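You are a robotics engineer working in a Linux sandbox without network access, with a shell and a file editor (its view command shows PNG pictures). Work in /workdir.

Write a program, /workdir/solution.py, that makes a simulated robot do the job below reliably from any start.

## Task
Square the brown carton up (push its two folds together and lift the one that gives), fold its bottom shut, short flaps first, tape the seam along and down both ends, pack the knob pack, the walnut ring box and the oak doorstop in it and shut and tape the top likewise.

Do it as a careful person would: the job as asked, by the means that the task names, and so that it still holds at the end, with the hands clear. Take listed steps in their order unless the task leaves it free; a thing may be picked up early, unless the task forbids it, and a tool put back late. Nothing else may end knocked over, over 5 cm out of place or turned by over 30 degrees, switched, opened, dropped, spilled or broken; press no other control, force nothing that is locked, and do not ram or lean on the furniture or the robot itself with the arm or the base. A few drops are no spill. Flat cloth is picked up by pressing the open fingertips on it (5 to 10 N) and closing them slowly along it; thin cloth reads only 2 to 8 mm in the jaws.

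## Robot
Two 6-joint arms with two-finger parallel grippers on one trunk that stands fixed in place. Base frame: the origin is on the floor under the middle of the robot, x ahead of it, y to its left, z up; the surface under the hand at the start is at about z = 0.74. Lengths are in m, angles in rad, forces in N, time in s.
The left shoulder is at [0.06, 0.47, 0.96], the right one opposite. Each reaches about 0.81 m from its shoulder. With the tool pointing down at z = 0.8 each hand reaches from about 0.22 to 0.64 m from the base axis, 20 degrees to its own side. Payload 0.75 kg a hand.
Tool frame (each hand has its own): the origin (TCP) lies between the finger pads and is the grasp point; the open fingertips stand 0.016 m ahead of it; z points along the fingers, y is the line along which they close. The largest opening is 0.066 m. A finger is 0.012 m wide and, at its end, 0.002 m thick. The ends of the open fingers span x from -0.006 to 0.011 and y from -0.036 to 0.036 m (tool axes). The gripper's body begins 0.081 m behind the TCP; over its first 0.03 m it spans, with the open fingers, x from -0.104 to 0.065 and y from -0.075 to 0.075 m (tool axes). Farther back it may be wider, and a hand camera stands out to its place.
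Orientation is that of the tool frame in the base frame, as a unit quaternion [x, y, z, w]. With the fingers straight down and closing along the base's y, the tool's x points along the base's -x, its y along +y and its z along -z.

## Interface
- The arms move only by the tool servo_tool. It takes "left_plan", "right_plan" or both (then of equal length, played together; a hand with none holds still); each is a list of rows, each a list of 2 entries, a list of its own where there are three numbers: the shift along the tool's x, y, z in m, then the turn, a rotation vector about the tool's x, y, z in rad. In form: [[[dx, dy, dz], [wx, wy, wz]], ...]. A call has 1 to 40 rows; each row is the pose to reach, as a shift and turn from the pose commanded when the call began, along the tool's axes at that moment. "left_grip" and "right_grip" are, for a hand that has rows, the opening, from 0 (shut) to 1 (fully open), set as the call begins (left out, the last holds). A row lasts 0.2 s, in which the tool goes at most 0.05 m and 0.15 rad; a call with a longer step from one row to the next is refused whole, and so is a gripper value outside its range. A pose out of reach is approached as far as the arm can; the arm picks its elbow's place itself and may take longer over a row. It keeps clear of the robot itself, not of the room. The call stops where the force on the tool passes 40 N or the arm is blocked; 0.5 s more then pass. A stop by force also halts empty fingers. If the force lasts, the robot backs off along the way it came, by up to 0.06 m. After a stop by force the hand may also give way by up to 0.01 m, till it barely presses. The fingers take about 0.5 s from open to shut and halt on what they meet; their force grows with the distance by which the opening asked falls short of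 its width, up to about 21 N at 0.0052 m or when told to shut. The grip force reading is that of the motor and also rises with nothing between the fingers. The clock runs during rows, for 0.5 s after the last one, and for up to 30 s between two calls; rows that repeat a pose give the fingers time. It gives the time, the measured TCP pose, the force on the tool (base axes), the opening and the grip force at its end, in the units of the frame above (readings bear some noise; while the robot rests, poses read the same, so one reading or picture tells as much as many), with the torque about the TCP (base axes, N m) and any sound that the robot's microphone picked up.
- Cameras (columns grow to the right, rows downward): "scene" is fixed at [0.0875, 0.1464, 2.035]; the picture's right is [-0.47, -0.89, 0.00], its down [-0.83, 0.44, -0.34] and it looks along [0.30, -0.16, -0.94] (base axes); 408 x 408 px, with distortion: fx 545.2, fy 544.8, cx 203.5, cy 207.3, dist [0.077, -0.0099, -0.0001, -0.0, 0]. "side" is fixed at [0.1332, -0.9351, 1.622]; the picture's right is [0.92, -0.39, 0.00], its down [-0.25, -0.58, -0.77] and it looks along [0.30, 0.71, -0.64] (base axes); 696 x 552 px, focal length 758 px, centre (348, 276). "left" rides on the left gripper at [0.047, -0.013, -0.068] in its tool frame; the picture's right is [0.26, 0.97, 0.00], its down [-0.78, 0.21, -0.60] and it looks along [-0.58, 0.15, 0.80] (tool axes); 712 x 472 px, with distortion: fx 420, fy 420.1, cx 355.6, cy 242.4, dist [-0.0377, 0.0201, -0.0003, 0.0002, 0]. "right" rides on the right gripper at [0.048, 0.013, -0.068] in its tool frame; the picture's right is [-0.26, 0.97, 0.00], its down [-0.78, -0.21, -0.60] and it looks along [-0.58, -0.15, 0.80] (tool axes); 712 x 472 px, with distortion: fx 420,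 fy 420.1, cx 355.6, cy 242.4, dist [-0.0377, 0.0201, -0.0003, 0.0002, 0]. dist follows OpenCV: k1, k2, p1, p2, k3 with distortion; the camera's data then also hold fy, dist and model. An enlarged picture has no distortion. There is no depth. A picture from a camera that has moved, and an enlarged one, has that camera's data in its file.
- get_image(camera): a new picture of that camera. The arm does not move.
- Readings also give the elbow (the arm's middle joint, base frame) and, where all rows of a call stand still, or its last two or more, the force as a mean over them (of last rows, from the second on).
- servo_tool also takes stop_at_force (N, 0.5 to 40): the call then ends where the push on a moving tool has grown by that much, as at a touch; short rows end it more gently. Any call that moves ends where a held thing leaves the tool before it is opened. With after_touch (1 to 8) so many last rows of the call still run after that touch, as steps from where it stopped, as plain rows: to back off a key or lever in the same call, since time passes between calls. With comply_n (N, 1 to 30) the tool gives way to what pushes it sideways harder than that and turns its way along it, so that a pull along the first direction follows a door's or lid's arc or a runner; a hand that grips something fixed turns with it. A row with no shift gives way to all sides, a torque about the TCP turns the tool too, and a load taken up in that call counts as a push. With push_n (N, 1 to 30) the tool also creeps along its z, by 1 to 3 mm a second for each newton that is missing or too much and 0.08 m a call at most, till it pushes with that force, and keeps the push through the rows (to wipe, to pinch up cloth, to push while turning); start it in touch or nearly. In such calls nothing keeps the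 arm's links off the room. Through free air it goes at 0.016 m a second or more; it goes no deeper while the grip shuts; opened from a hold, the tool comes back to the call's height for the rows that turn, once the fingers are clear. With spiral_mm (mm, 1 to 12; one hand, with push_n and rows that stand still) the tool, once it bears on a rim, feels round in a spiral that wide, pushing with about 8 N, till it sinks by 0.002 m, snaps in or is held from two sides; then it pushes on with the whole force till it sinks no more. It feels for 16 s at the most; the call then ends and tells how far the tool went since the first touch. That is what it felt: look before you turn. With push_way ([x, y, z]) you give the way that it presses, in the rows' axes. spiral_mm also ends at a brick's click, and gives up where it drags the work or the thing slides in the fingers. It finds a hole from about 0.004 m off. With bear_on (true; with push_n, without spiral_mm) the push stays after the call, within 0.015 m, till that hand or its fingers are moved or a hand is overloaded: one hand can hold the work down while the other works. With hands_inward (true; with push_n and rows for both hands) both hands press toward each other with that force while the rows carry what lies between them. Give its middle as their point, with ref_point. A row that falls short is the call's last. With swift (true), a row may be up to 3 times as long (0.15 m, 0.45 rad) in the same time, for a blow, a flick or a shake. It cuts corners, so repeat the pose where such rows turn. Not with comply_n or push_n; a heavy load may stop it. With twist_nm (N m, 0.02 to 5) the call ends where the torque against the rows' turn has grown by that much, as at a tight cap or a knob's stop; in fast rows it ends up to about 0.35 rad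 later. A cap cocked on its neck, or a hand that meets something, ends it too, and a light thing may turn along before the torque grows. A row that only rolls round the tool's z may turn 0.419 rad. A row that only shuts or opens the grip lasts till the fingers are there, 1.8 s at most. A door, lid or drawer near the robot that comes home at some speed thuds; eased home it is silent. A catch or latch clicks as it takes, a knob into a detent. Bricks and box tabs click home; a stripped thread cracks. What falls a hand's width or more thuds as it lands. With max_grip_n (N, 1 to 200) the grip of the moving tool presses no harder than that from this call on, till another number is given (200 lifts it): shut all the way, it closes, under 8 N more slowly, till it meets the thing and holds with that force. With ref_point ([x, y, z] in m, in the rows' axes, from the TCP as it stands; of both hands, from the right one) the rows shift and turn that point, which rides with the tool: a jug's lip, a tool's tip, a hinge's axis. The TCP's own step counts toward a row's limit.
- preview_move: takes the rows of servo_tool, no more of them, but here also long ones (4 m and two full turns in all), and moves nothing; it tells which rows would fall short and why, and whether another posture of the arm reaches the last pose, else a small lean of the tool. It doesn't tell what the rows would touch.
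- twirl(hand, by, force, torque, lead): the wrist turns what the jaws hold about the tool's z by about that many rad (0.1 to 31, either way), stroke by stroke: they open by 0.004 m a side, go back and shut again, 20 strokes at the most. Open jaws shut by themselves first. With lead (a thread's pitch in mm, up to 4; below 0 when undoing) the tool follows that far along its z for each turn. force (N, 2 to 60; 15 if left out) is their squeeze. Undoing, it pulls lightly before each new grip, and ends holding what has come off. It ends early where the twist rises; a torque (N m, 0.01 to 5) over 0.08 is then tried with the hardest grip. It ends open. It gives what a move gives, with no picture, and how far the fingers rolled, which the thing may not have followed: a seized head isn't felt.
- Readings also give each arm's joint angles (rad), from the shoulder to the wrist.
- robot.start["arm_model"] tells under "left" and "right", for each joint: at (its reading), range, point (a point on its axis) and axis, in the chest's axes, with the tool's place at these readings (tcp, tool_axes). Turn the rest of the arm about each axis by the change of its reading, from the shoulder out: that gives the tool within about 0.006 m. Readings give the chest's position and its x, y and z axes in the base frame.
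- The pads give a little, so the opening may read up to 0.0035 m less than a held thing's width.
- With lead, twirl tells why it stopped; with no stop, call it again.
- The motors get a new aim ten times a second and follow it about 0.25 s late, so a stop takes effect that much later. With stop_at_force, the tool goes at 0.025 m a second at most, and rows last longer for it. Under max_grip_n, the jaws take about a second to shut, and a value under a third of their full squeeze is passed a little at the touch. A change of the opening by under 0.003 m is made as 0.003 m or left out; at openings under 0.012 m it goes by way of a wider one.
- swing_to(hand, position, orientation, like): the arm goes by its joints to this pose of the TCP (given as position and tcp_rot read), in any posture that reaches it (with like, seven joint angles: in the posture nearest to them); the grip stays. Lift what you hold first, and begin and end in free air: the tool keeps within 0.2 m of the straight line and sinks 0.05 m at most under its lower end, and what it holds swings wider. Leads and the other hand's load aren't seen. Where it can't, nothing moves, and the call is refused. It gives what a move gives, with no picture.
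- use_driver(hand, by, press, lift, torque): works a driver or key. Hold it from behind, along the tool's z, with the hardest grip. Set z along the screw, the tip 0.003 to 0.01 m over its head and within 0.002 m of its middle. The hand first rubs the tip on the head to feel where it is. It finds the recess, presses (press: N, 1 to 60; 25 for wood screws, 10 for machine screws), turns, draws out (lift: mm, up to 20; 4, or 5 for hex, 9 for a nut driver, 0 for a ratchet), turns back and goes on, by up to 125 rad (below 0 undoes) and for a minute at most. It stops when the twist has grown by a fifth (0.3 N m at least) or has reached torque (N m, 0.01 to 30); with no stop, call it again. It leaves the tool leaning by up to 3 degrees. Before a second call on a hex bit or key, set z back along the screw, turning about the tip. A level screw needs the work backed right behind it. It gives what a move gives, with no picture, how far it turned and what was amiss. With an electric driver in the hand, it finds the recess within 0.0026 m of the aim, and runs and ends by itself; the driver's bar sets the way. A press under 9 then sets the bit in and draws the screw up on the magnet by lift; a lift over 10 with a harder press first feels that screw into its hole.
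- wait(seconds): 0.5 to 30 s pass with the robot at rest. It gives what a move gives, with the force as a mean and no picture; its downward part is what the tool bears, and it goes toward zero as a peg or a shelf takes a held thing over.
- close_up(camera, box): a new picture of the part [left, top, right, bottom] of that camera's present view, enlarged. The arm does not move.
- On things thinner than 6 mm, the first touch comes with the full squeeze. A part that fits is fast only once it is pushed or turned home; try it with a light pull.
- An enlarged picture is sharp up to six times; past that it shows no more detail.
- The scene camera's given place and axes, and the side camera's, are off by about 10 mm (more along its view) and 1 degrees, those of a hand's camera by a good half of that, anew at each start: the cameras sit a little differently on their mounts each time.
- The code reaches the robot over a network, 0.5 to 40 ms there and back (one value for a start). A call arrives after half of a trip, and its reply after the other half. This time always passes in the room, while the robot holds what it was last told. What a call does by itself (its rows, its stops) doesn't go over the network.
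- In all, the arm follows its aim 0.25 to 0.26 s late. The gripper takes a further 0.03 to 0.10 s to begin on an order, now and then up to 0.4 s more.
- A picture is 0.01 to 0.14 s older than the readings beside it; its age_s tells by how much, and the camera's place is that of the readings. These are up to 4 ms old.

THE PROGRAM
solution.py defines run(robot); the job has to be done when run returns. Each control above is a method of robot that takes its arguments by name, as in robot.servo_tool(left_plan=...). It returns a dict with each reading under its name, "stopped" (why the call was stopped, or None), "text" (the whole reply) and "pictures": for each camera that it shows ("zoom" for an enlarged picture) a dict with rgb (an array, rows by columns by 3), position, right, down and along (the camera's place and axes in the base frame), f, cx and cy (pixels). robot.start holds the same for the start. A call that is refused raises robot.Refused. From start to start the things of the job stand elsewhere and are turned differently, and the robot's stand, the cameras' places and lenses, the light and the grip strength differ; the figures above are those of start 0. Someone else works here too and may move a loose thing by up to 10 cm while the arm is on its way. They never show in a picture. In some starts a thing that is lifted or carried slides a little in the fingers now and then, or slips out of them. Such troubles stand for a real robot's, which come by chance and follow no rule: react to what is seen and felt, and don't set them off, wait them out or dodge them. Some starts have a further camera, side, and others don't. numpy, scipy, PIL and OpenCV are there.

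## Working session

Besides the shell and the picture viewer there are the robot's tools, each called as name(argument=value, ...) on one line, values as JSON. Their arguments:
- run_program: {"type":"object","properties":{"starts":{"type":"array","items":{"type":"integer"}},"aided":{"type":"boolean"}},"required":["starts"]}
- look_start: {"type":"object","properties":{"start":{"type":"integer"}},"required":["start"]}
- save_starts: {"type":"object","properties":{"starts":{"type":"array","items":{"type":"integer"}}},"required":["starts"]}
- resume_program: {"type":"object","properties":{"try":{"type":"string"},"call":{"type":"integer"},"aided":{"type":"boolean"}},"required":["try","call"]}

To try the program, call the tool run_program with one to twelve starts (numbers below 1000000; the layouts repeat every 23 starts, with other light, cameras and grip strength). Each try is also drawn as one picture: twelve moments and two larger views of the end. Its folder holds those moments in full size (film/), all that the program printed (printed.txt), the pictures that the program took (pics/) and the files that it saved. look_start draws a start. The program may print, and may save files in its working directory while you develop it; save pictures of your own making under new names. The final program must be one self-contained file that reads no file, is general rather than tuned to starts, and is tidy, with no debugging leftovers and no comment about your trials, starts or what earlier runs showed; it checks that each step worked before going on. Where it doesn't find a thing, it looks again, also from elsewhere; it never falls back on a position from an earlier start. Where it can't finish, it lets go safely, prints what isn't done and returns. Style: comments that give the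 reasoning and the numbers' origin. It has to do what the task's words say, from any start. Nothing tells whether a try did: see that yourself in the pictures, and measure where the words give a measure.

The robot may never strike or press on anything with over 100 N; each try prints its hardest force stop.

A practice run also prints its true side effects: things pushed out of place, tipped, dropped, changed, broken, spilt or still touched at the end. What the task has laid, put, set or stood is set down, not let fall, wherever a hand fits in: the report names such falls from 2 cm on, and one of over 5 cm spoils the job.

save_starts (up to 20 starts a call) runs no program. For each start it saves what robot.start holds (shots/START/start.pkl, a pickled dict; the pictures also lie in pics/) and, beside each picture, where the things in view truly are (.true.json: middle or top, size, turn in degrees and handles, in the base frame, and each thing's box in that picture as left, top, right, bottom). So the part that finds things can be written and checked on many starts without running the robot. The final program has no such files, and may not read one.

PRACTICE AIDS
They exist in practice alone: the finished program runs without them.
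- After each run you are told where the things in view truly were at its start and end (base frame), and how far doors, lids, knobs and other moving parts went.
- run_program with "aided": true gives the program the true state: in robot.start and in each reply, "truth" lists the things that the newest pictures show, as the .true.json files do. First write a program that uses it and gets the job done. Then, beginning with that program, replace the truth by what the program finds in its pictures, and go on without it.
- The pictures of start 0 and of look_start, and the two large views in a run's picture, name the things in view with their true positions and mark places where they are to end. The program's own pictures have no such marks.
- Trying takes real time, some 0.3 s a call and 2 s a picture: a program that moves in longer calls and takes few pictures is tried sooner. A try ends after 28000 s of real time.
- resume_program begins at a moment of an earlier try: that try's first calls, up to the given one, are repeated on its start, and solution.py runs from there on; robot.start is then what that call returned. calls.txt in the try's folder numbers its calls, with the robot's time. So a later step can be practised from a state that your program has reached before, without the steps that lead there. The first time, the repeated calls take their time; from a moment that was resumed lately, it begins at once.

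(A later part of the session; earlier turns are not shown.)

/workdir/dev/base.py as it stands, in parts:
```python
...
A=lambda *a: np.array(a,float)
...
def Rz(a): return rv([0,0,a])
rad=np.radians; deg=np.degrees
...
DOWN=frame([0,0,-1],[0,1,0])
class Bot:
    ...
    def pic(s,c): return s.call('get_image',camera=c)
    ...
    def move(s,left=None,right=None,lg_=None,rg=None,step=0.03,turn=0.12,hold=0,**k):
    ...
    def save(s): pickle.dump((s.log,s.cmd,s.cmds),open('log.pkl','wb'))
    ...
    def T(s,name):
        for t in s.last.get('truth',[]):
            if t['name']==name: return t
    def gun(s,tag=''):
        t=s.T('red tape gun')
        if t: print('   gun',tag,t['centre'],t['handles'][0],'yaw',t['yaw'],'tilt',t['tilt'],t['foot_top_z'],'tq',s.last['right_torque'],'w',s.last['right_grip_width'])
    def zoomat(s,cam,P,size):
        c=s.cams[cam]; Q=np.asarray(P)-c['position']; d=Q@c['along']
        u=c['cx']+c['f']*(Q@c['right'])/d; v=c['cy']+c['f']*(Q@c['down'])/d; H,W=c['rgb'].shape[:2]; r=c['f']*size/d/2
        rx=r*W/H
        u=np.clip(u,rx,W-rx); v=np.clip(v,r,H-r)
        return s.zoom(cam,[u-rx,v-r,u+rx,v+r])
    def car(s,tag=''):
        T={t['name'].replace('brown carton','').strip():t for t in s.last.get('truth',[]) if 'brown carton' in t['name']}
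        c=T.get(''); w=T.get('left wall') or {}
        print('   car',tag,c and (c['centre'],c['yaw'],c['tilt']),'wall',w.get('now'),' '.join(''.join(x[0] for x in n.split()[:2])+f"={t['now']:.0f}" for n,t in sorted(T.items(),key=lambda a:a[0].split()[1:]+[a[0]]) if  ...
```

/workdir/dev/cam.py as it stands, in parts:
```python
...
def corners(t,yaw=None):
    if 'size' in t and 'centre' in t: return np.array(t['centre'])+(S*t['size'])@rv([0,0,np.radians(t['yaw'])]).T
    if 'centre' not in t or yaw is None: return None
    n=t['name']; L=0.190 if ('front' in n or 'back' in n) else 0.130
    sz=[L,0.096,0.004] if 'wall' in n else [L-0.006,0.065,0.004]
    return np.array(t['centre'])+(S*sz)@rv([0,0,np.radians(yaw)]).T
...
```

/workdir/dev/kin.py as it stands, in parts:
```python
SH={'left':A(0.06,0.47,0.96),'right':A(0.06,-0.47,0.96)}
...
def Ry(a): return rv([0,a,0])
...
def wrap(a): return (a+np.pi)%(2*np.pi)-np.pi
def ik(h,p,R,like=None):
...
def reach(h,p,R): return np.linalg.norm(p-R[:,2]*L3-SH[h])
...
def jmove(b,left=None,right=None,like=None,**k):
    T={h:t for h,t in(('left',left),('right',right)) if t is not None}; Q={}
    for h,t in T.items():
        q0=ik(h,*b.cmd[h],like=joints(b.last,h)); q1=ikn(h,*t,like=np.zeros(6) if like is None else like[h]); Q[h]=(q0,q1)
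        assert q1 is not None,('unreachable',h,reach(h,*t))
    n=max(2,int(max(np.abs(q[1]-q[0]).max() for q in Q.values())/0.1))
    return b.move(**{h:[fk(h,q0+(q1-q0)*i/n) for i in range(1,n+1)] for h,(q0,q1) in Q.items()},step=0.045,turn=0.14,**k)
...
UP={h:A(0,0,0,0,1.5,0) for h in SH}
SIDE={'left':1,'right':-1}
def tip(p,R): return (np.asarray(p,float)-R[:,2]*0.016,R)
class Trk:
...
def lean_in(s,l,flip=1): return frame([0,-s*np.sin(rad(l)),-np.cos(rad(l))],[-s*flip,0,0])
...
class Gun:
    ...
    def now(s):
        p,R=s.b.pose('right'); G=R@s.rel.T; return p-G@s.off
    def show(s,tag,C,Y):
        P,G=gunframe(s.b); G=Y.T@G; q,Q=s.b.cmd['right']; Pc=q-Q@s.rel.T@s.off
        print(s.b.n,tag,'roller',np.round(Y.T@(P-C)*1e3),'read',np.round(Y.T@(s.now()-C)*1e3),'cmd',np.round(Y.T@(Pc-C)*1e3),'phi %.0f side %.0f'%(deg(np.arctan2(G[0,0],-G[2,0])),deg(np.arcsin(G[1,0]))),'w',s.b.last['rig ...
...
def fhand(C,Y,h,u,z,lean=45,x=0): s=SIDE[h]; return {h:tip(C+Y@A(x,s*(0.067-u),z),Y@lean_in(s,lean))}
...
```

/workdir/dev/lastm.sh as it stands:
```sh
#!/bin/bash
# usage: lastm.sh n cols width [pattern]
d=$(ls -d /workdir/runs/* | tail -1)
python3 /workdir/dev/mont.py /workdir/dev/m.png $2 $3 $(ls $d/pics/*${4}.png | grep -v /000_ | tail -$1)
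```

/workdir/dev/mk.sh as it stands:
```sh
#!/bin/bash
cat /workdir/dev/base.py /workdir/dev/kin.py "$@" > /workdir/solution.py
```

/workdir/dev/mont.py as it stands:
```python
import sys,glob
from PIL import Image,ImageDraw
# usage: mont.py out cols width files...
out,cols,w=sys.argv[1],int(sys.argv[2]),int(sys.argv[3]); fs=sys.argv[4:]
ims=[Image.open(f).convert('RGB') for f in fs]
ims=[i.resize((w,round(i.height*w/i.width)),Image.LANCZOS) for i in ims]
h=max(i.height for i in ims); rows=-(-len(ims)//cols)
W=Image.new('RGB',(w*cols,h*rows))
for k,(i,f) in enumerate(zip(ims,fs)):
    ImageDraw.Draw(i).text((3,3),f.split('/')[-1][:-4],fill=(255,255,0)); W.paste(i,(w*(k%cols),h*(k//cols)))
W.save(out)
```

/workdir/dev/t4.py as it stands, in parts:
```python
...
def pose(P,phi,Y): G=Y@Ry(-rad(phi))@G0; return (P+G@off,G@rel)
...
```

View /workdir/dev/m.png

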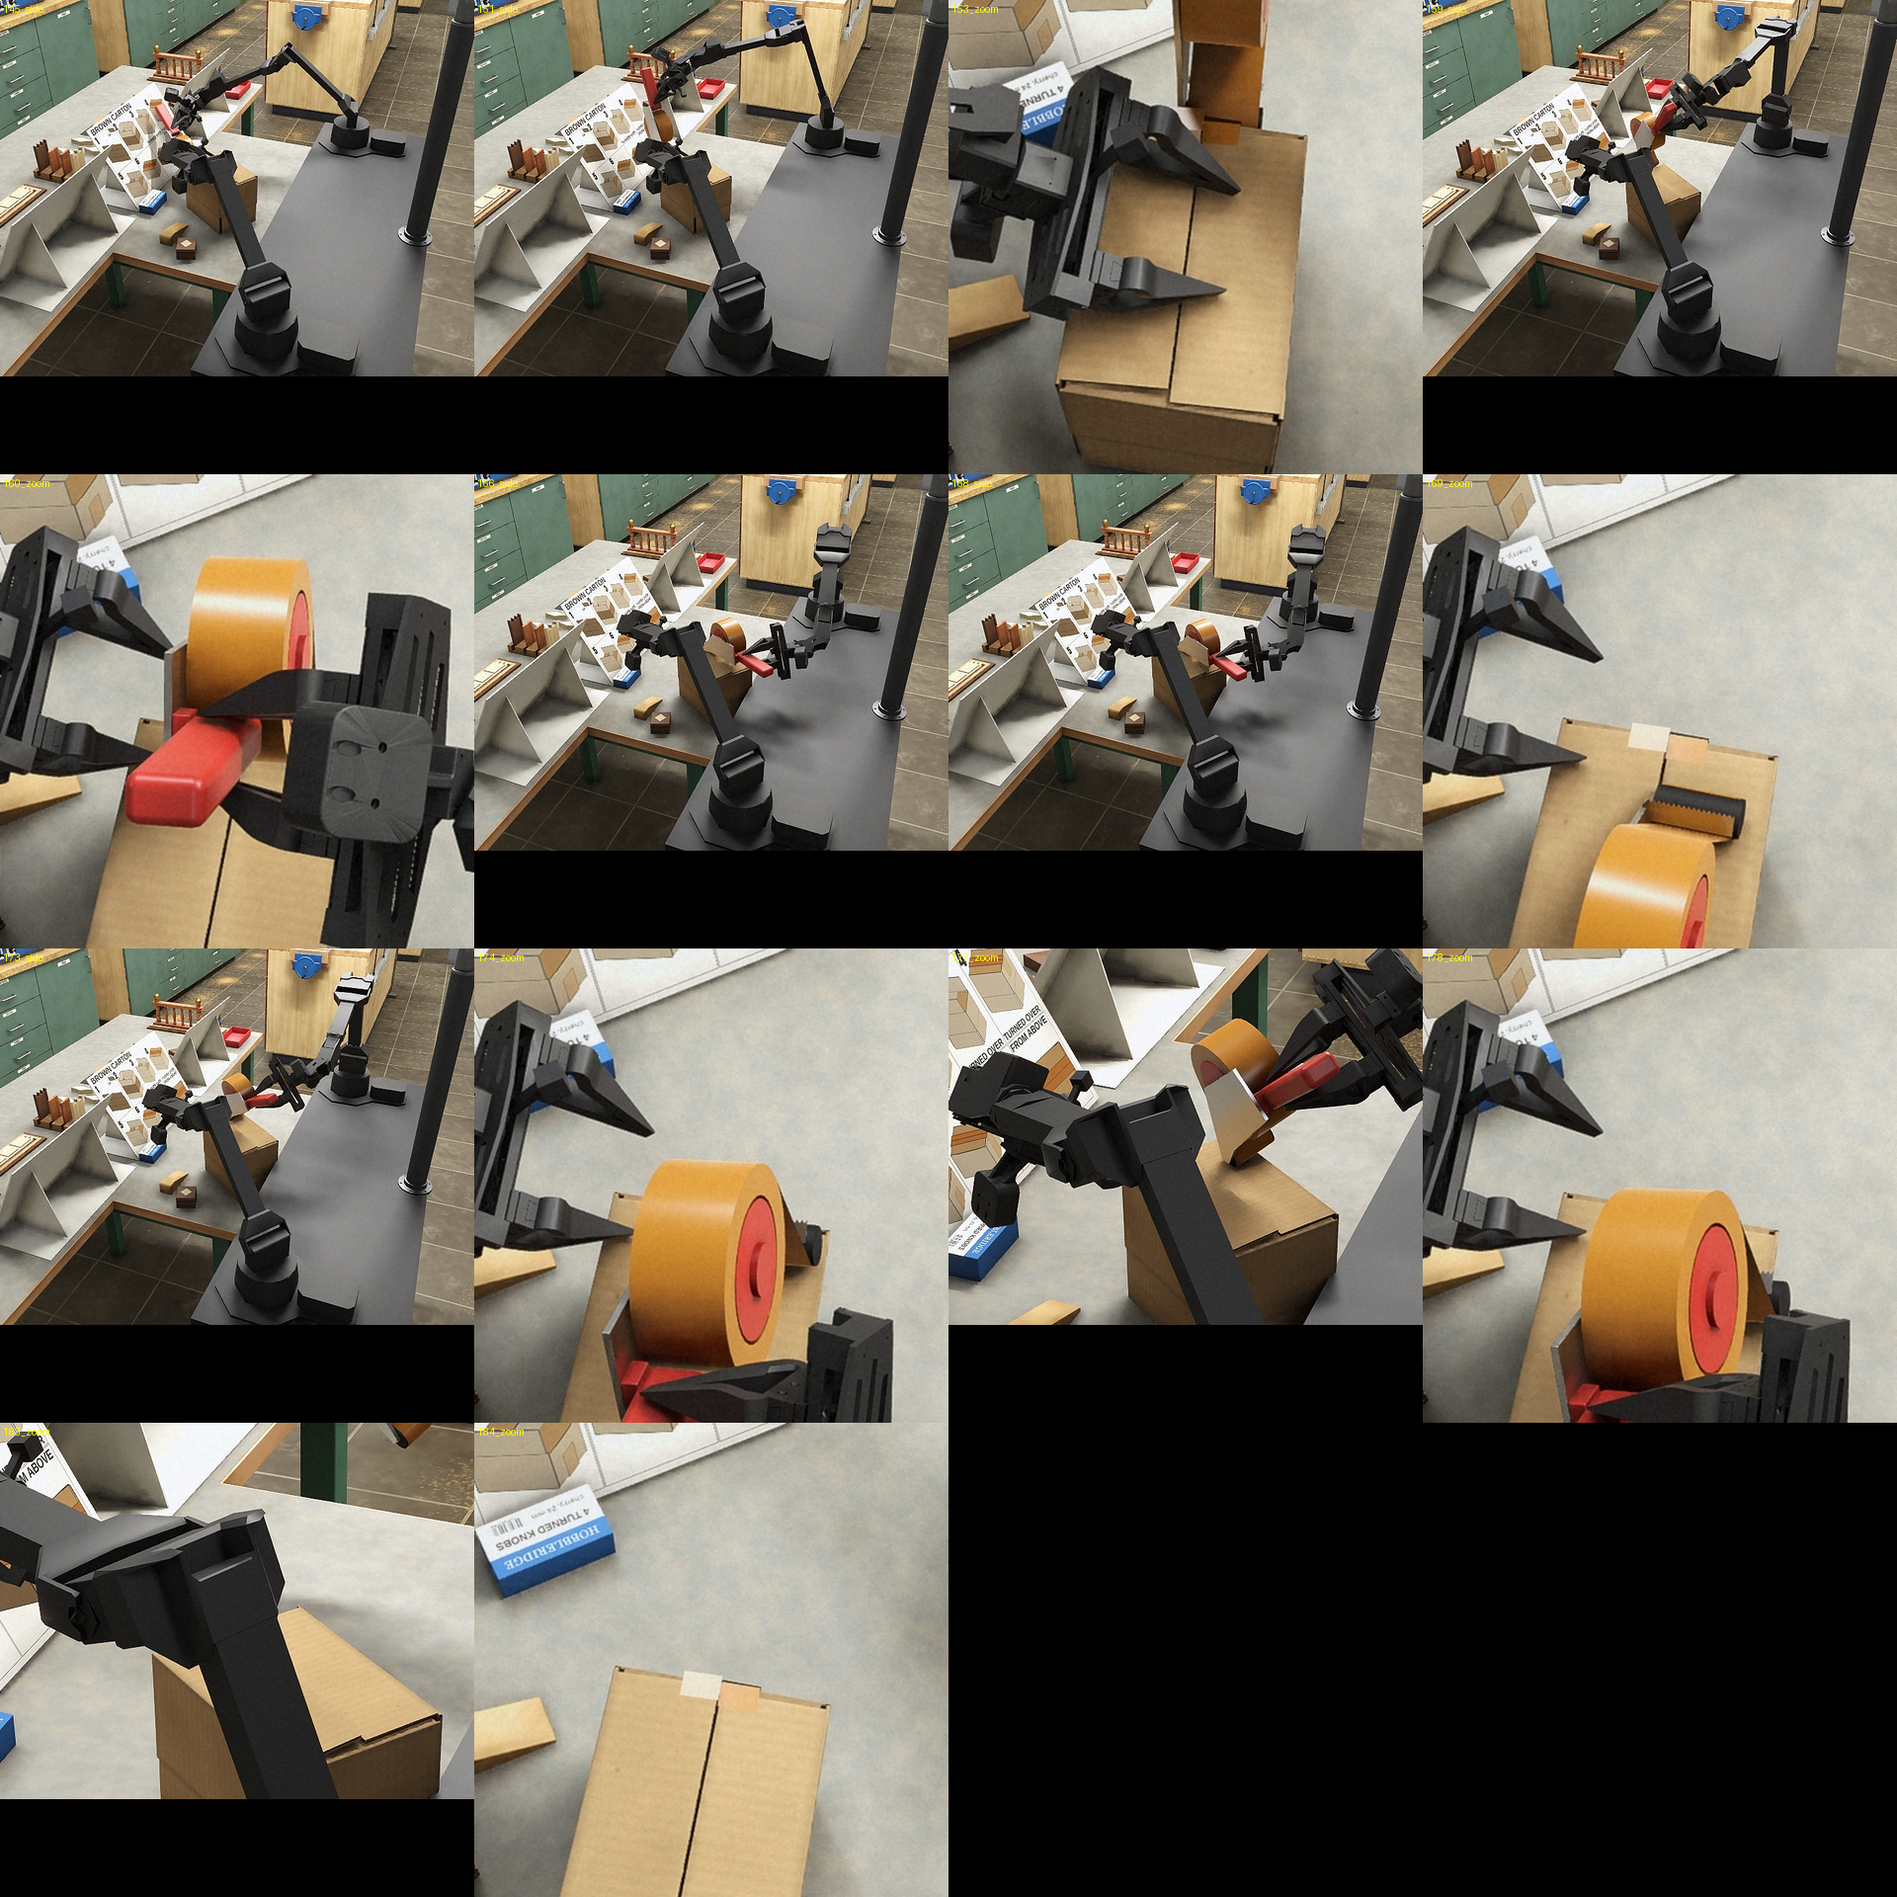

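```bash
cd /workdir
cat > dev/e38.py <<'E'
START=13
def run(robot):
    b=Bot(robot,('050_start13',110))
    C=A(0.3785,-0.0345,0.902); Y=Rz(rad(-32)); b.pic('scene')
    g=Gun(b); bias=A(0,0.003,0.024)
    def go(x,z,phi,free=(0,1,0),n=0,step=0.008,dz=None):
        P=A(x,0,z)
        for i in range(n+1):
            c=P+bias
            if dz is not None: c[2]=z+dz
            b.move(right=g.pose(C+Y@c,phi,Y),step=step,turn=0.06,hold=1); e=(P-Y.T@(g.now()-C))*A(*free)
            bias[:]=np.clip(bias+0.8*e,-0.03,0.03)
            if np.abs(e).max()<0.003: break
        g.show('%.2f'%(A(*b.last['right_torque'])@Y[:,1]),C,Y)
    go(0.085,-0.012,-62)
    go(0.112,0.024,-50,(1,1,1),3); go(0.085,0.024,-35,(1,1,1),2)
    go(0.085,0.015,-30,dz=-0.011); 
    go(0.045,0.015,-15,(1,1,0),dz=-0.011); b.car(); b.zoomat('scene',C,0.3)
    L=Trk(b); L.go([fhand(C,Y,'left',0.08,0.025,58,0.01),fhand(C,Y,'left',0.018,0.025,50,0.0)],step=0.01); L.go(fhand(C,Y,'left',0.018,-0.015,50,0.0),step=0.008); b.car(); b.show('',['left'])
    go(-0.02,0.015,0,(1,1,0),dz=-0.011); go(-0.088,0.015,25,(1,1,0),dz=-0.011); b.car(); b.zoomat('scene',C,0.3)
    bias[2]=0.012
    go(-0.1,0.022,45,(1,1,1),1); go(-0.122,0.01,60,(1,1,1),1); go(-0.122,-0.018,68,(1,1,1),2); go(-0.085,-0.018,68); b.zoomat('side',C,0.4)
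    go(-0.085,-0.05,68); b.car(); b.zoomat('side',C,0.4); b.zoomat('scene',C,0.3)
    go(-0.095,-0.05,50,(0,1,1)); go(-0.1,-0.05,35,(0,1,1));  b.zoomat('side',C,0.4); b.zoomat('scene',C,0.3)
    go(-0.1,-0.05,25); b.car()
    go(-0.15,-0.04,25);  b.zoomat('side',C,0.4); b.zoomat('scene',C,0.3)
    go(-0.15,0.06,10); go(-0.1,0.1,0); b.car()
    b.move(right=(A(0.42,-0.38,1.1),b.cmd['right'][1]),left=(b.cmd['left'][0]+A(0,0.25,0.2),None)); b.zoomat('side',C,0.3); b.zoomat('scene',C,0.3); b.car()
    b.save()
E
dev/mk.sh dev/e38.py
```

```text
(no output)
```

resume_program(try="050_start13", call=110, aided=true)

```text
start 13: the program ran to its end; ended at 239 s after 36 calls; force stops 0; side effects: parcel gun is still touched; picture: runs/051_start13/film.png
truly, at the start (base frame, m): brown carton middle [0.39, -0.09, 0.742], turned -90.0 degrees; knob pack middle [0.55, 0.005, 0.756], turned 97.0 degrees; brown carton inside top [0.348, -0.09, 0.808], turned -90.0 degrees; walnut ring box middle [0.393, 0.183, 0.759], turned 20.0 degrees; oak doorstop middle [0.466, 0.117, 0.757], turned 88.0 degrees; brown carton front bottom flap middle [0.309, -0.09, 0.742], turned to 0.0 degrees (shut 90.0, open 0.0); brown carton left bottom flap middle [0.313, -0.06, 0.748], turned to 0.0 degrees (shut 90.0, open 0.0); brown carton back bottom flap middle [0.309, -0.22, 0.75], turned to 0.0 degrees (shut 90.0, open 0.0); brown carton left wall middle [0.39, -0.06, 0.748], turned to 2.0 degrees (shut 90.0, open 0.0); brown carton back wall middle [0.39, -0.22, 0.75], turned to 178.0 degrees (shut 90.0, open 0.0); brown carton left top flap middle [0.467, -0.06, 0.748], turned to 0.0 degrees (shut 90.0, open 0.0); brown carton front top flap middle [0.471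, -0.09, 0.742], turned to 0.0 degrees (shut 90.0, open 0.0); brown carton back top flap middle [0.471, -0.22, 0.75], turned to 0.0 degrees (shut 90.0, open 0.0); red tape gun middle [0.434, -0.461, 0.769], turned 10.0 degrees; carton leaflet middle [0.719, -0.155, 0.873], turned -90.0 degrees
truly, at the end (base frame, m): brown carton middle [0.35, -0.092, 0.854], turned -29.0 degrees; knob pack middle [0.598, 0.008, 0.756], turned 90.0 degrees; brown carton inside top [0.382, -0.034, 0.896], turned -29.0 degrees; walnut ring box middle [0.393, 0.183, 0.759], turned 20.0 degrees; oak doorstop middle [0.466, 0.117, 0.757], turned 88.0 degrees; red tape gun middle [0.429, -0.386, 1.038], turned 163.0 degrees; brown carton back bottom flap middle [0.404, -0.008, 0.902], turned to 90.3 degrees (shut 90.0, open 0.0); brown carton back wall middle [0.421, 0.021, 0.854], turned to 93.0 degrees (shut 90.0, open 0.0); brown carton left bottom flap middle [0.329, -0.006, 0.898], turned to 90.0 degrees (shut 90.0, open 0.0); brown carton left wall middle [0.301, 0.012, 0.854], turned to 87.0 degrees (shut 90.0, open 0.0); brown carton right bottom flap middle [0.442, -0.065, 0.898], turned to 90.0 degrees (shut 90.0, open 0.0); brown carton front bottom flap middle [0.366, -0.063, 0.902], turned to 90.3 degrees (shut 90.0, open 0.0); brown carton right wall middle [0.47, -0.083, 0.854], turned to 87.0 degrees (shut 90.0, open 0.0); brown carton back top flap middle [0.42, 0.021, 0.773], turned to 0.3 degrees (shut 90.0, open 0.0); drawer leaflet middle [0.711, 0.3, 0.873], turned 90.0 degrees; brown carton left top flap middle [0.301, 0.012, 0.777], turned to 0.0 degrees (shut 90.0, open 0.0)
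truly, parts that move: brown carton front bottom flap turns from 90 (shut) to 0 (open) degrees: 0 at the start, 0 to 90.4 on the way, 90.3 at the end; brown carton left bottom flap turns from 90 (shut) to 0 (open) degrees: 0 at the start, 0 to 90 on the way, 90 at the end; brown carton back bottom flap turns from 90 (shut) to 0 (open) degrees: 0 at the start, 0 to 90.3 on the way, 90.3 at the end; brown carton left wall turns from 90 (shut) to 0 (open) degrees: 2 at the start, 2 to 87 on the way, 87 at the end; brown carton back wall turns from 90 (shut) to 0 (open) degrees: 178 at the start, 93 to 178 on the way, 93 at the end; brown carton left top flap turns from 90 (shut) to 0 (open) degrees: 0 at the start, 0 to 0 on the way, 0 at the end; brown carton front top flap turns from 90 (shut) to 0 (open) degrees: 0 at the start, 0 to 2.4 on the way, 1.3 at the end; brown carton back top flap turns from 90 (shut) to 0 (open) degrees: 0 at the start, 0 to 0.3 on the way, 0.3 at the end
13.   0.  23.] read [114.   1.  23.] cmd [112.   5.  48.] phi -52 side -1 w 0.0217 
115 -0.14 roller [88. -1. 23.] read [86.  0. 25.] cmd [82.  3. 44.] phi -36 side -2 w 0.0217 
116 0.78 roller [76.  4. 13.] read [81.  5.  6.] cmd [81.  3.  4.] phi -35 side 0 w 0.0217 
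117 -0.13 roller [70. -3. 14.] read [75.  0. 12.] cmd [41. -1.  4.] phi -16 side 1 w 0.0217 
   car  ([0.339, -0.088, 0.854], -32.0, 90) wall 87.0 bb=90 fb=90 lb=90 rb=90 bt=0 ft=2 lt=0
   car  ([0.339, -0.088, 0.854], -32.0, 90) wall 87.0 bb=90 fb=90 lb=90 rb=90 bt=0 ft=2 lt=0
120  l p[0.412 0.012 0.916] e[ 2. -6. 19.] r[-1.5 -0.2  0.3] F[1.5, -2.2, 8.9] w0.0657
121 0.37 roller [-51.   3.  13.] read [-44.   5.  14.] cmd [-48.  -1.   4.] phi -3 side 1 w 0.0217 
122 -0.48 roller [-85.  -8.  13.] read [-82.  -2.  17.] cmd [-96.  -6.   4.] phi 26 side -0 w 0.0217 
   car  ([0.339, -0.088, 0.854], -32.0, 90) wall 87.0 bb=90 fb=90 lb=90 rb=90 bt=0 ft=2 lt=0
125 0.35 roller [-109.   -5.   17.] read [-105.   -3.   22.] cmd [-103.    4.   34.] phi 44 side -2 w 0.0217 
127 0.34 roller [-122.   -2.    6.] read [-120.    2.   13.] cmd [-125.    5.   22.] phi 59 side -2 w 0.0217 
128 0.36 roller [-120.   -2.  -23.] read [-120.    2.  -17.] cmd [-126.    4.   -8.] phi 68 side -2 w 0.0217 
129 0.56 roller [-104.   -7.  -38.] read [-102.   -2.  -29.] cmd [-90.   2.  -9.] phi 66 side -1 w 0.0217 
131 0.56 roller [-103.   -2.  -55.] read [-102.    3.  -46.] cmd [-90.   4. -41.] phi 66 side -0 w 0.0217 
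   car  ([0.349, -0.093, 0.854], -29.0, 90) wall 87.0 bb=90 fb=90 lb=90 rb=90 bt=0 ft=1 lt=0
134 0.14 roller [-104.   -6.  -64.] read [-101.   -2.  -56.] cmd [-100.    2.  -41.] phi 49 side -2 w 0.0217 
135 0.12 roller [-112.   -3.  -58.] read [-106.    1.  -52.] cmd [-105.    3.  -36.] phi 34 side -2 w 0.0217 
138 0.16 roller [-119.   -4.  -52.] read [-112.   -0.  -47.] cmd [-105.    2.  -35.] phi 23 side -2 w 0.0217 
   car  ([0.349, -0.093, 0.854], -29.0, 90) wall 87.0 bb=90 fb=90 lb=90 rb=90 bt=0 ft=1 lt=0
139 0.21 roller [-156.   -8.  -39.] read [-150.   -4.  -34.] cmd [-155.    2.  -25.] phi 24 side -2 w 0.0217 
142 0.12 roller [-165.   -7.   44.] read [-157.   -3.   48.] cmd [-155.    5.   75.] phi 9 side -4 w 0.0217 
143 0.13 roller [-116.   -2.   89.] read [-108.    2.   90.] cmd [-105.    8.  115.] phi -2 side -4 w 0.0217 
   car  ([0.349, -0.093, 0.854], -29.0, 90) wall 87.0 bb=90 fb=90 lb=90 rb=90 bt=0 ft=1 lt=0
   car  ([0.35, -0.092, 0.854], -29.0, 90) wall 87.0 bb=90 fb=90 lb=90 rb=90 bt=0 lt=0
```

```bash
cd /workdir; head -9 runs/051_start13/printed.txt; dev/lastm.sh 12 4 400 zoom
```

```text
112 -0.69 roller [110.  -3. -14.] read [109.  -3. -12.] cmd [85.  3. 12.] phi -62 side 2 w 0.0217 
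113 -0.19 roller [113.   0.  23.] read [114.   1.  23.] cmd [112.   5.  48.] phi -52 side -1 w 0.0217 
115 -0.14 roller [88. -1. 23.] read [86.  0. 25.] cmd [82.  3. 44.] phi -36 side -2 w 0.0217 
116 0.78 roller [76.  4. 13.] read [81.  5.  6.] cmd [81.  3.  4.] phi -35 side 0 w 0.0217 
117 -0.13 roller [70. -3. 14.] read [75.  0. 12.] cmd [41. -1.  4.] phi -16 side 1 w 0.0217 
   car  ([0.339, -0.088, 0.854], -32.0, 90) wall 87.0 bb=90 fb=90 lb=90 rb=90 bt=0 ft=2 lt=0
   car  ([0.339, -0.088, 0.854], -32.0, 90) wall 87.0 bb=90 fb=90 lb=90 rb=90 bt=0 ft=2 lt=0
120  l p[0.412 0.012 0.916] e[ 2. -6. 19.] r[-1.5 -0.2  0.3] F[1.5, -2.2, 8.9] w0.0657
121 0.37 roller [-51.   3.  13.] read [-44.   5.  14.] cmd [-48.  -1.   4.] phi -3 side 1 w 0.0217 
```

View /workdir/dev/m.png

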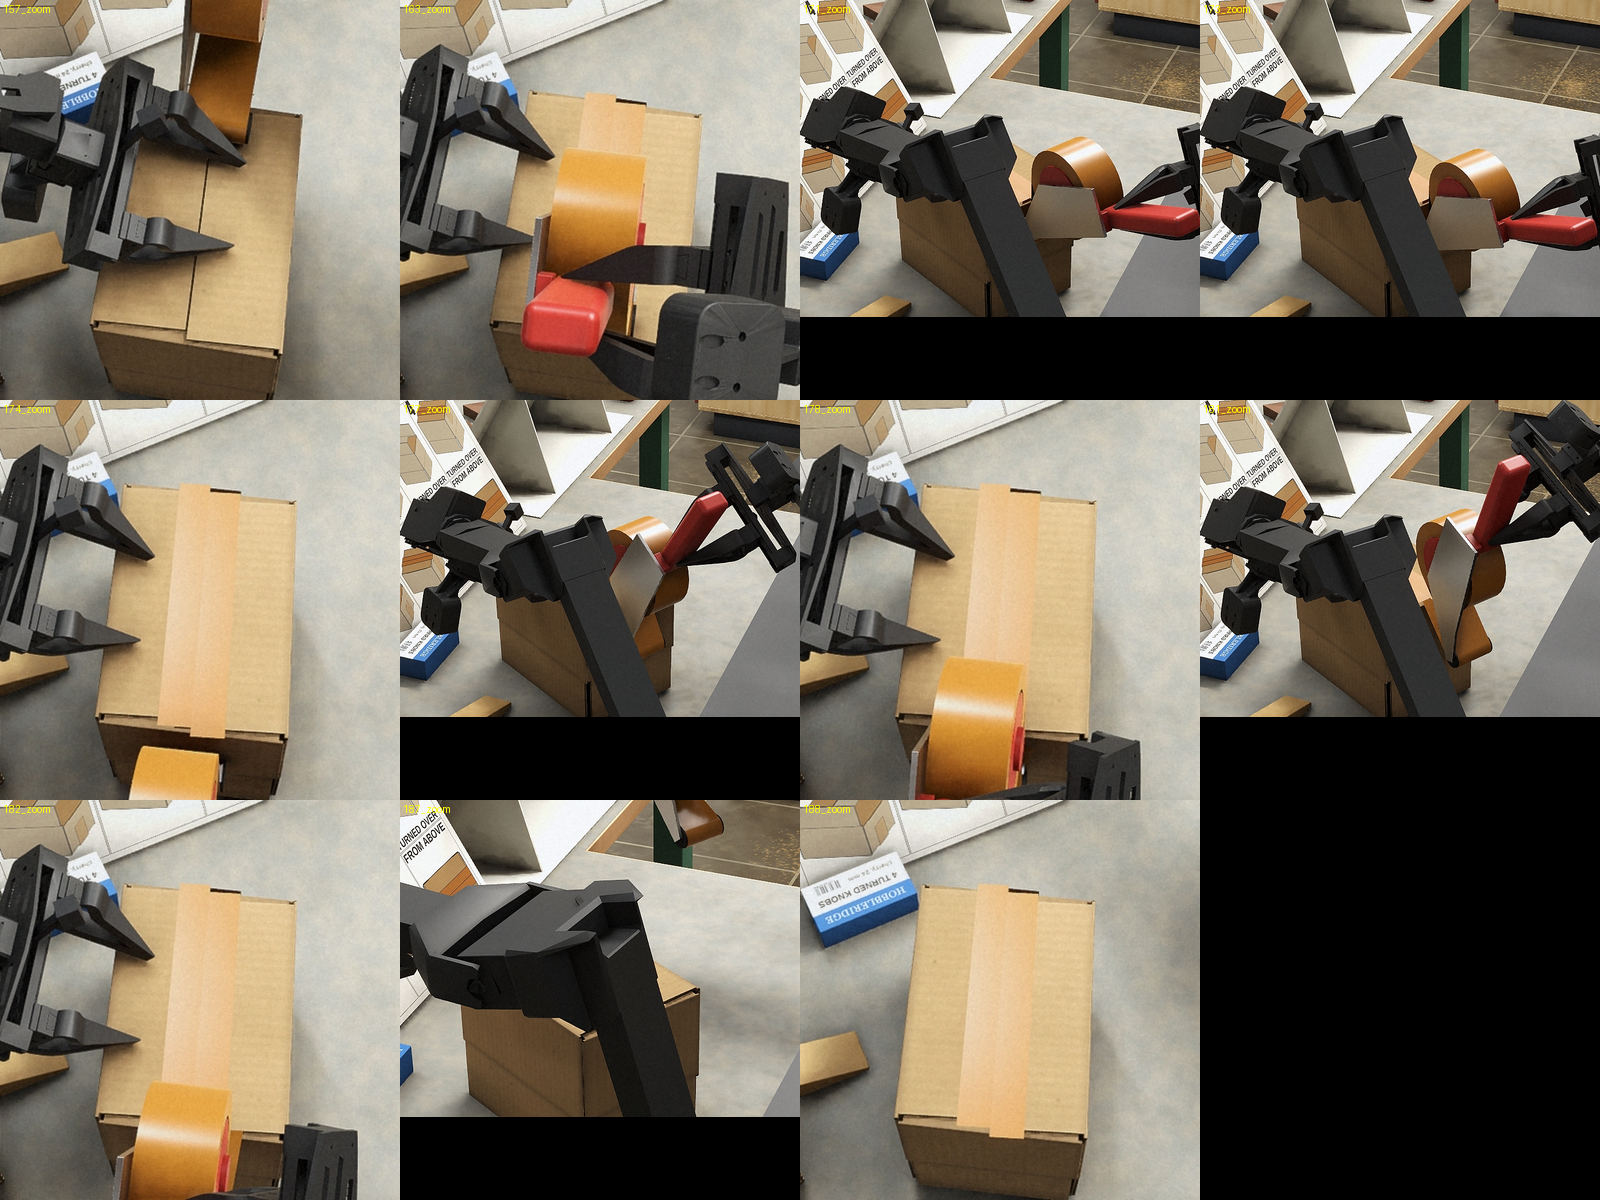

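```bash
cd /workdir
cat > dev/e39.py <<'E'
START=13
def run(robot):
    b=Bot(robot,('051_start13',128))
    C=A(0.3785,-0.0345,0.902); Y=Rz(rad(-32)); b.pic('scene')
    g=Gun(b); bias=A(-0.004,0.003,0.016)
    def go(x,z,phi,free=(0,1,0),n=0,step=0.008,dz=None):
        P=A(x,0,z)
        for i in range(n+1):
            c=P+bias
            if dz is not None: c[2]=z+dz
            b.move(right=g.pose(C+Y@c,phi,Y),step=step,turn=0.06,hold=1); e=(P-Y.T@(g.now()-C))*A(*free)
            bias[:]=np.clip(bias+0.8*e,-0.03,0.03)
            if np.abs(e).max()<0.003: break
        g.show('%.2f'%(A(*b.last['right_torque'])@Y[:,1]),C,Y)
    b.move(left=(b.cmd['left'][0]+Y@A(-0.008,0,-0.015),None),step=0.008,hold=1); b.show('',['left'])
    go(-0.075,-0.018,68); b.car()
    go(-0.075,-0.045,68); b.car(); b.zoomat('side',C+Y@A(-0.1,0,-0.03),0.2); b.zoomat('scene',C+Y@A(-0.1,0,-0.03),0.2)
    go(-0.095,-0.045,50,(0,1,1)); go(-0.1,-0.045,35,(0,1,1)); b.zoomat('side',C+Y@A(-0.1,0,-0.03),0.2)
    go(-0.1,-0.045,25); b.car(); b.zoomat('side',C+Y@A(-0.1,0,-0.03),0.2)
    go(-0.135,-0.045,25);  b.zoomat('side',C+Y@A(-0.1,0,-0.03),0.2)
    go(-0.145,-0.045,60); b.zoomat('side',C+Y@A(-0.1,0,-0.03),0.2); b.zoomat('scene',C+Y@A(-0.1,0,-0.03),0.2)
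    go(-0.15,0.06,10); go(-0.1,0.1,0); b.car()
    b.move(right=(A(0.42,-0.38,1.1),b.cmd['right'][1]),left=(b.cmd['left'][0]+A(0,0.25,0.2),None)); b.zoomat('scene',C+Y@A(-0.1,0,-0.03),0.2); b.car()
    b.save()
E
dev/mk.sh dev/e39.py
```

```text
(no output)
```

resume_program(try="051_start13", call=128, aided=true)

```text
start 13: the program ran to its end; ended at 247 s after 20 calls; force stops 0; side effects: parcel gun is still touched; picture: runs/052_start13/film.png
truly, at the start (base frame, m): brown carton middle [0.39, -0.09, 0.742], turned -90.0 degrees; knob pack middle [0.55, 0.005, 0.756], turned 97.0 degrees; brown carton inside top [0.348, -0.09, 0.808], turned -90.0 degrees; walnut ring box middle [0.393, 0.183, 0.759], turned 20.0 degrees; oak doorstop middle [0.466, 0.117, 0.757], turned 88.0 degrees; brown carton front bottom flap middle [0.309, -0.09, 0.742], turned to 0.0 degrees (shut 90.0, open 0.0); brown carton left bottom flap middle [0.313, -0.06, 0.748], turned to 0.0 degrees (shut 90.0, open 0.0); brown carton back bottom flap middle [0.309, -0.22, 0.75], turned to 0.0 degrees (shut 90.0, open 0.0); brown carton left wall middle [0.39, -0.06, 0.748], turned to 2.0 degrees (shut 90.0, open 0.0); brown carton back wall middle [0.39, -0.22, 0.75], turned to 178.0 degrees (shut 90.0, open 0.0); brown carton left top flap middle [0.467, -0.06, 0.748], turned to 0.0 degrees (shut 90.0, open 0.0); brown carton front top flap middle [0.471, -0.09, 0.742], turned to 0.0 degrees (shut 90.0, open 0.0); brown carton back top flap middle [0.471, -0.22, 0.75], turned to 0.0 degrees (shut 90.0, open 0.0); red tape gun middle [0.434, -0.461, 0.769], turned 10.0 degrees; carton leaflet middle [0.719, -0.155, 0.873], turned -90.0 degrees
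truly, at the end (base frame, m): brown carton middle [0.339, -0.088, 0.854], turned -32.0 degrees; knob pack middle [0.598, 0.008, 0.756], turned 90.0 degrees; brown carton inside top [0.375, -0.031, 0.896], turned -32.0 degrees; walnut ring box middle [0.393, 0.183, 0.759], turned 20.0 degrees; oak doorstop middle [0.466, 0.117, 0.757], turned 88.0 degrees; red tape gun middle [0.43, -0.385, 1.039], turned 145.0 degrees; brown carton back bottom flap middle [0.398, -0.006, 0.902], turned to 90.4 degrees (shut 90.0, open 0.0); brown carton back wall middle [0.416, 0.022, 0.854], turned to 93.0 degrees (shut 90.0, open 0.0); brown carton left bottom flap middle [0.323, -0.001, 0.898], turned to 90.0 degrees (shut 90.0, open 0.0); brown carton left wall middle [0.295, 0.018, 0.854], turned to 87.0 degrees (shut 90.0, open 0.0); brown carton right bottom flap middle [0.432, -0.065, 0.898], turned to 90.0 degrees (shut 90.0, open 0.0); brown carton front bottom flap middle [0.357, -0.06, 0.902], turned to 90.3 degrees (shut 90.0, open 0.0); brown carton right wall middle [0.46, -0.084, 0.854], turned to 87.0 degrees (shut 90.0, open 0.0); brown carton back top flap middle [0.416, 0.022, 0.773], turned to 0.2 degrees (shut 90.0, open 0.0); drawer leaflet middle [0.711, 0.3, 0.873], turned 90.0 degrees; brown carton left top flap middle [0.295, 0.018, 0.777], turned to 0.0 degrees (shut 90.0, open 0.0)
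truly, parts that move: brown carton front bottom flap turns from 90 (shut) to 0 (open) degrees: 0 at the start, 0 to 90.4 on the way, 90.3 at the end; brown carton left bottom flap turns from 90 (shut) to 0 (open) degrees: 0 at the start, 0 to 90 on the way, 90 at the end; brown carton back bottom flap turns from 90 (shut) to 0 (open) degrees: 0 at the start, 0 to 90.4 on the way, 90.4 at the end; brown carton left wall turns from 90 (shut) to 0 (open) degrees: 2 at the start, 2 to 87 on the way, 87 at the end; brown carton back wall turns from 90 (shut) to 0 (open) degrees: 178 at the start, 93 to 178 on the way, 93 at the end; brown carton left top flap turns from 90 (shut) to 0 (open) degrees: 0 at the start, 0 to 0 on the way, 0 at the end; brown carton front top flap turns from 90 (shut) to 0 (open) degrees: 0 at the start, 0 to 2 on the way, 1.7 at the end; brown carton back top flap turns from 90 (shut) to 0 (open) degrees: 0 at the start, 0 to 0.2 on the way, 0.2 at the end
130  l p[0.408 0.011 0.916] e[  4. -10.  34.] r[-3.3 -0.   1. ] F[4.1, -2.2, 19.2] w0.0657
131 0.77 roller [-113.   -7.  -36.] read [-102.   -0.  -21.] cmd [-79.   3.  -2.] phi 62 side -1 w 0.0228 
   car  ([0.339, -0.088, 0.854], -32.0, 90) wall 87.0 bb=90 fb=90 lb=90 rb=90 bt=0 ft=2 lt=0
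132 0.79 roller [-113.   -4.  -51.] read [-101.    3.  -35.] cmd [-79.   3. -29.] phi 61 side -0 w 0.0228 
   car  ([0.339, -0.088, 0.854], -32.0, 90) wall 87.0 bb=90 fb=90 lb=90 rb=90 bt=0 ft=2 lt=0
135 0.17 roller [-116.   -9.  -56.] read [-99.  -2. -44.] cmd [-99.   1. -29.] phi 45 side -3 w 0.0228 
136 0.10 roller [-121.   -8.  -51.] read [-105.   -1.  -44.] cmd [-104.    2.  -29.] phi 30 side -3 w 0.0228 
138 0.14 roller [-125.   -7.  -45.] read [-108.    0.  -42.] cmd [-104.    3.  -30.] phi 20 side -3 w 0.0228 
   car  ([0.339, -0.088, 0.854], -32.0, 90) wall 87.0 bb=90 fb=90 lb=90 rb=90 bt=0 ft=2 lt=0
140 0.17 roller [-146.  -10.  -42.] read [-134.   -4.  -39.] cmd [-139.    2.  -30.] phi 21 side -3 w 0.0224 
142 0.46 roller [-154.   -2.  -53.] read [-144.    1.  -42.] cmd [-149.    6.  -30.] phi 55 side -2 w 0.0224 
145 0.09 roller [-160.   -2.   47.] read [-154.   -4.   48.] cmd [-154.    5.   75.] phi 9 side -3 w 0.0217 
146 0.09 roller [-114.    3.   90.] read [-107.    1.   88.] cmd [-104.    8.  115.] phi -3 side -3 w 0.0217 
   car  ([0.339, -0.088, 0.854], -32.0, 90) wall 87.0 bb=90 fb=90 lb=90 rb=90 bt=0 ft=2 lt=0
   car  ([0.339, -0.088, 0.854], -32.0, 90) wall 87.0 bb=90 fb=90 lb=90 rb=90 bt=0 lt=0
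```

```bash
cd /workdir; dev/lastm.sh 8 4 400 zoom
```

```text
(no output)
```

View /workdir/dev/m.png

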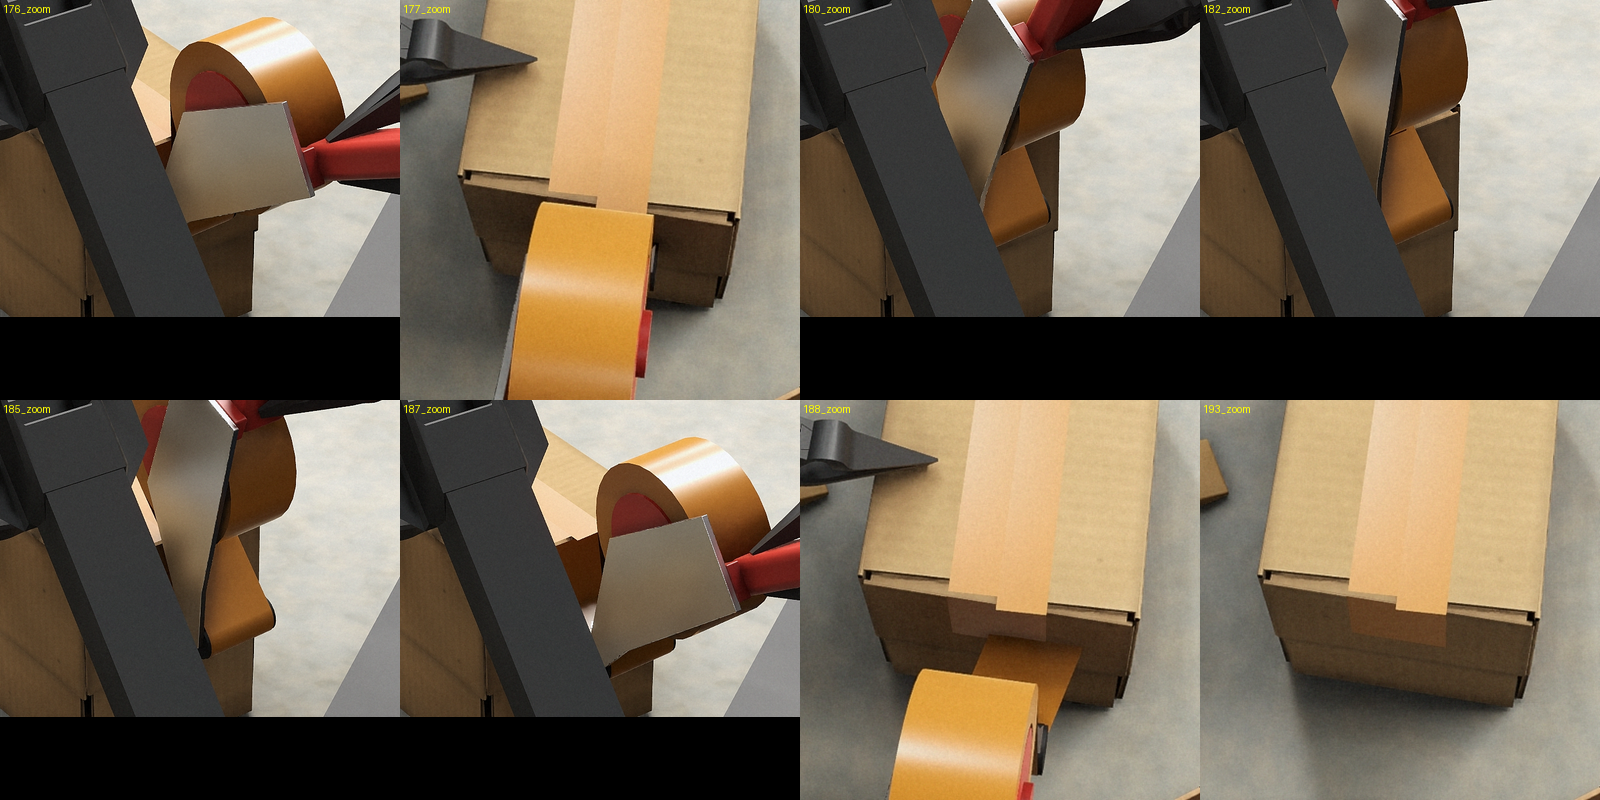

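```bash
cd /workdir
cat >> dev/kin.py <<'E'
def sq(C,yaw,th,d,beta,h):
    s=SIDE[h]; B=Rz(yaw)@Ry(rad(th))
    return tip(C+B@A(0,s*d,0),B@lean_in(s,90-beta))
def put_gun(b,c0,yaw,at=-0.046,rho=0.6):
    G=Rz(yaw); R=G@Rz(np.pi)@DOWN; g=c0+G@A(at,-0.017,0.036)
    jmove(b,right=(g+G@A(0.05,0,0.25),R),like=UP)
    b.move(right=[(g+G@A(0.2*(1-np.cos(a)),0,0.2*np.sin(a)+0.004),R) for a in np.linspace(rho+0.1,0,8)],step=0.015,hold=2); b.gun('down'); b.show('',['right'])
    b.move(right=b.cmd['right'],rg=0.7,hold=2); b.move(right=(g+A(0,0,0.2),R)); b.gun('left')
E
cat > dev/t5.py <<'E'
exec(open('/workdir/dev/base.py').read()); exec(open('/workdir/dev/kin.py').read())
for yaw in (-35,):
  for sg in (1,-1):
    print(yaw,sg)
    for th,z,be in ((0,0.862,30),(0,0.93,20),(45,0.93,10),(90,0.93,0),(135,0.93,-10),(180,0.93,-25),(180,0.785,-35)):
        o=''
        for h in SH:
            p,R=sq(A(0.378,-0.04,z),rad(yaw),sg*th,0.06,be,h); a=ik(h,p,R); b=a.copy(); b[3]=wrap(b[3]+np.pi); b[4]=-b[4]; b[5]=wrap(b[5]+np.pi)
            o+=' %s %.2f %s %s'%(h[0],reach(h,p,R),np.round(a,2),np.round(b[3:],2))
        print(th,o)
E
python dev/t5.py; tail -8 runs/052_start13/calls.txt
```

```text
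-35 1
0  l 0.55 [0.59 0.94 1.04 1.08 1.39 1.2 ] [-2.06 -1.39 -1.94] r 0.29 [ 0.91  0.28  2.35 -0.08 -0.54 -3.1 ] [3.06 0.54 0.05]
0  l 0.56 [0.56 0.89 1.02 1.22 1.5  1.24] [-1.92 -1.5  -1.9 ] r 0.28 [ 0.91  0.13  2.39 -0.08 -0.61 -3.09] [3.06 0.61 0.05]
45  l 0.58 [0.55 1.09 0.78 1.4  1.71 2.04] [-1.75 -1.71 -1.1 ] r 0.27 [ 0.81  0.29  2.43 -0.32 -1.05 -2.22] [2.82 1.05 0.92]
90  l 0.56 [0.54 1.02 1.02 1.54 1.64 2.67] [-1.6  -1.64 -0.47] r 0.26 [ 0.91  0.38  2.45 -0.06 -1.26 -1.55] [3.09 1.26 1.59]
135  l 0.53 [ 0.54  0.87  1.22  1.49  1.46 -2.88] [-1.65 -1.46  0.26] r 0.26 [ 1.01  0.28  2.44  0.2  -1.04 -0.87] [-2.94  1.04  2.27]
180  l 0.56 [ 0.57  0.86  1.01  1.14  1.48 -1.86] [-2.   -1.48  1.28] r 0.29 [ 0.91  0.1   2.36 -0.1  -0.45  0.07] [ 3.04  0.45 -3.07]
180  l 0.56 [ 0.61  1.06  1.02  1.02  1.29 -2.  ] [-2.12 -1.29  1.14] r 0.30 [ 0.91  0.51  2.29 -0.07 -0.62  0.03] [ 3.08  0.62 -3.12]
-35 -1
0  l 0.55 [0.59 0.94 1.04 1.08 1.39 1.2 ] [-2.06 -1.39 -1.94] r 0.29 [ 0.91  0.28  2.35 -0.08 -0.54 -3.1 ] [3.06 0.54 0.05]
0  l 0.56 [0.56 0.89 1.02 1.22 1.5  1.24] [-1.92 -1.5  -1.9 ] r 0.28 [ 0.91  0.13  2.39 -0.08 -0.61 -3.09] [3.06 0.61 0.05]
45  l 0.53 [0.54 0.87 1.22 1.49 1.46 0.26] [-1.65 -1.46 -2.88] r 0.26 [ 1.01  0.28  2.44  0.2  -1.04  2.27] [-2.94  1.04 -0.87]
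90  l 0.56 [ 0.54  1.02  1.02  1.54  1.64 -0.47] [-1.6  -1.64  2.67] r 0.26 [ 0.91  0.38  2.45 -0.06 -1.26  1.59] [ 3.09  1.26 -1.55]
135  l 0.58 [ 0.55  1.09  0.78  1.4   1.71 -1.1 ] [-1.75 -1.71  2.04] r 0.27 [ 0.81  0.29  2.43 -0.32 -1.05  0.92] [ 2.82  1.05 -2.22]
180  l 0.56 [ 0.57  0.86  1.01  1.14  1.48 -1.86] [-2.   -1.48  1.28] r 0.29 [ 0.91  0.1   2.36 -0.1  -0.45  0.07] [ 3.04  0.45 -3.07]
180  l 0.56 [ 0.61  1.06  1.02  1.02  1.29 -2.  ] [-2.12 -1.29  1.14] r 0.30 [ 0.91  0.51  2.29 -0.07 -0.62  0.03] [ 3.08  0.62 -3.12]
141 229.7 s close_up
142 233.6 s servo_tool
143 233.7 s close_up
144 233.7 s close_up
145 240.2 s servo_tool
146 243.4 s servo_tool
147 246.7 s servo_tool
148 246.8 s close_up
```

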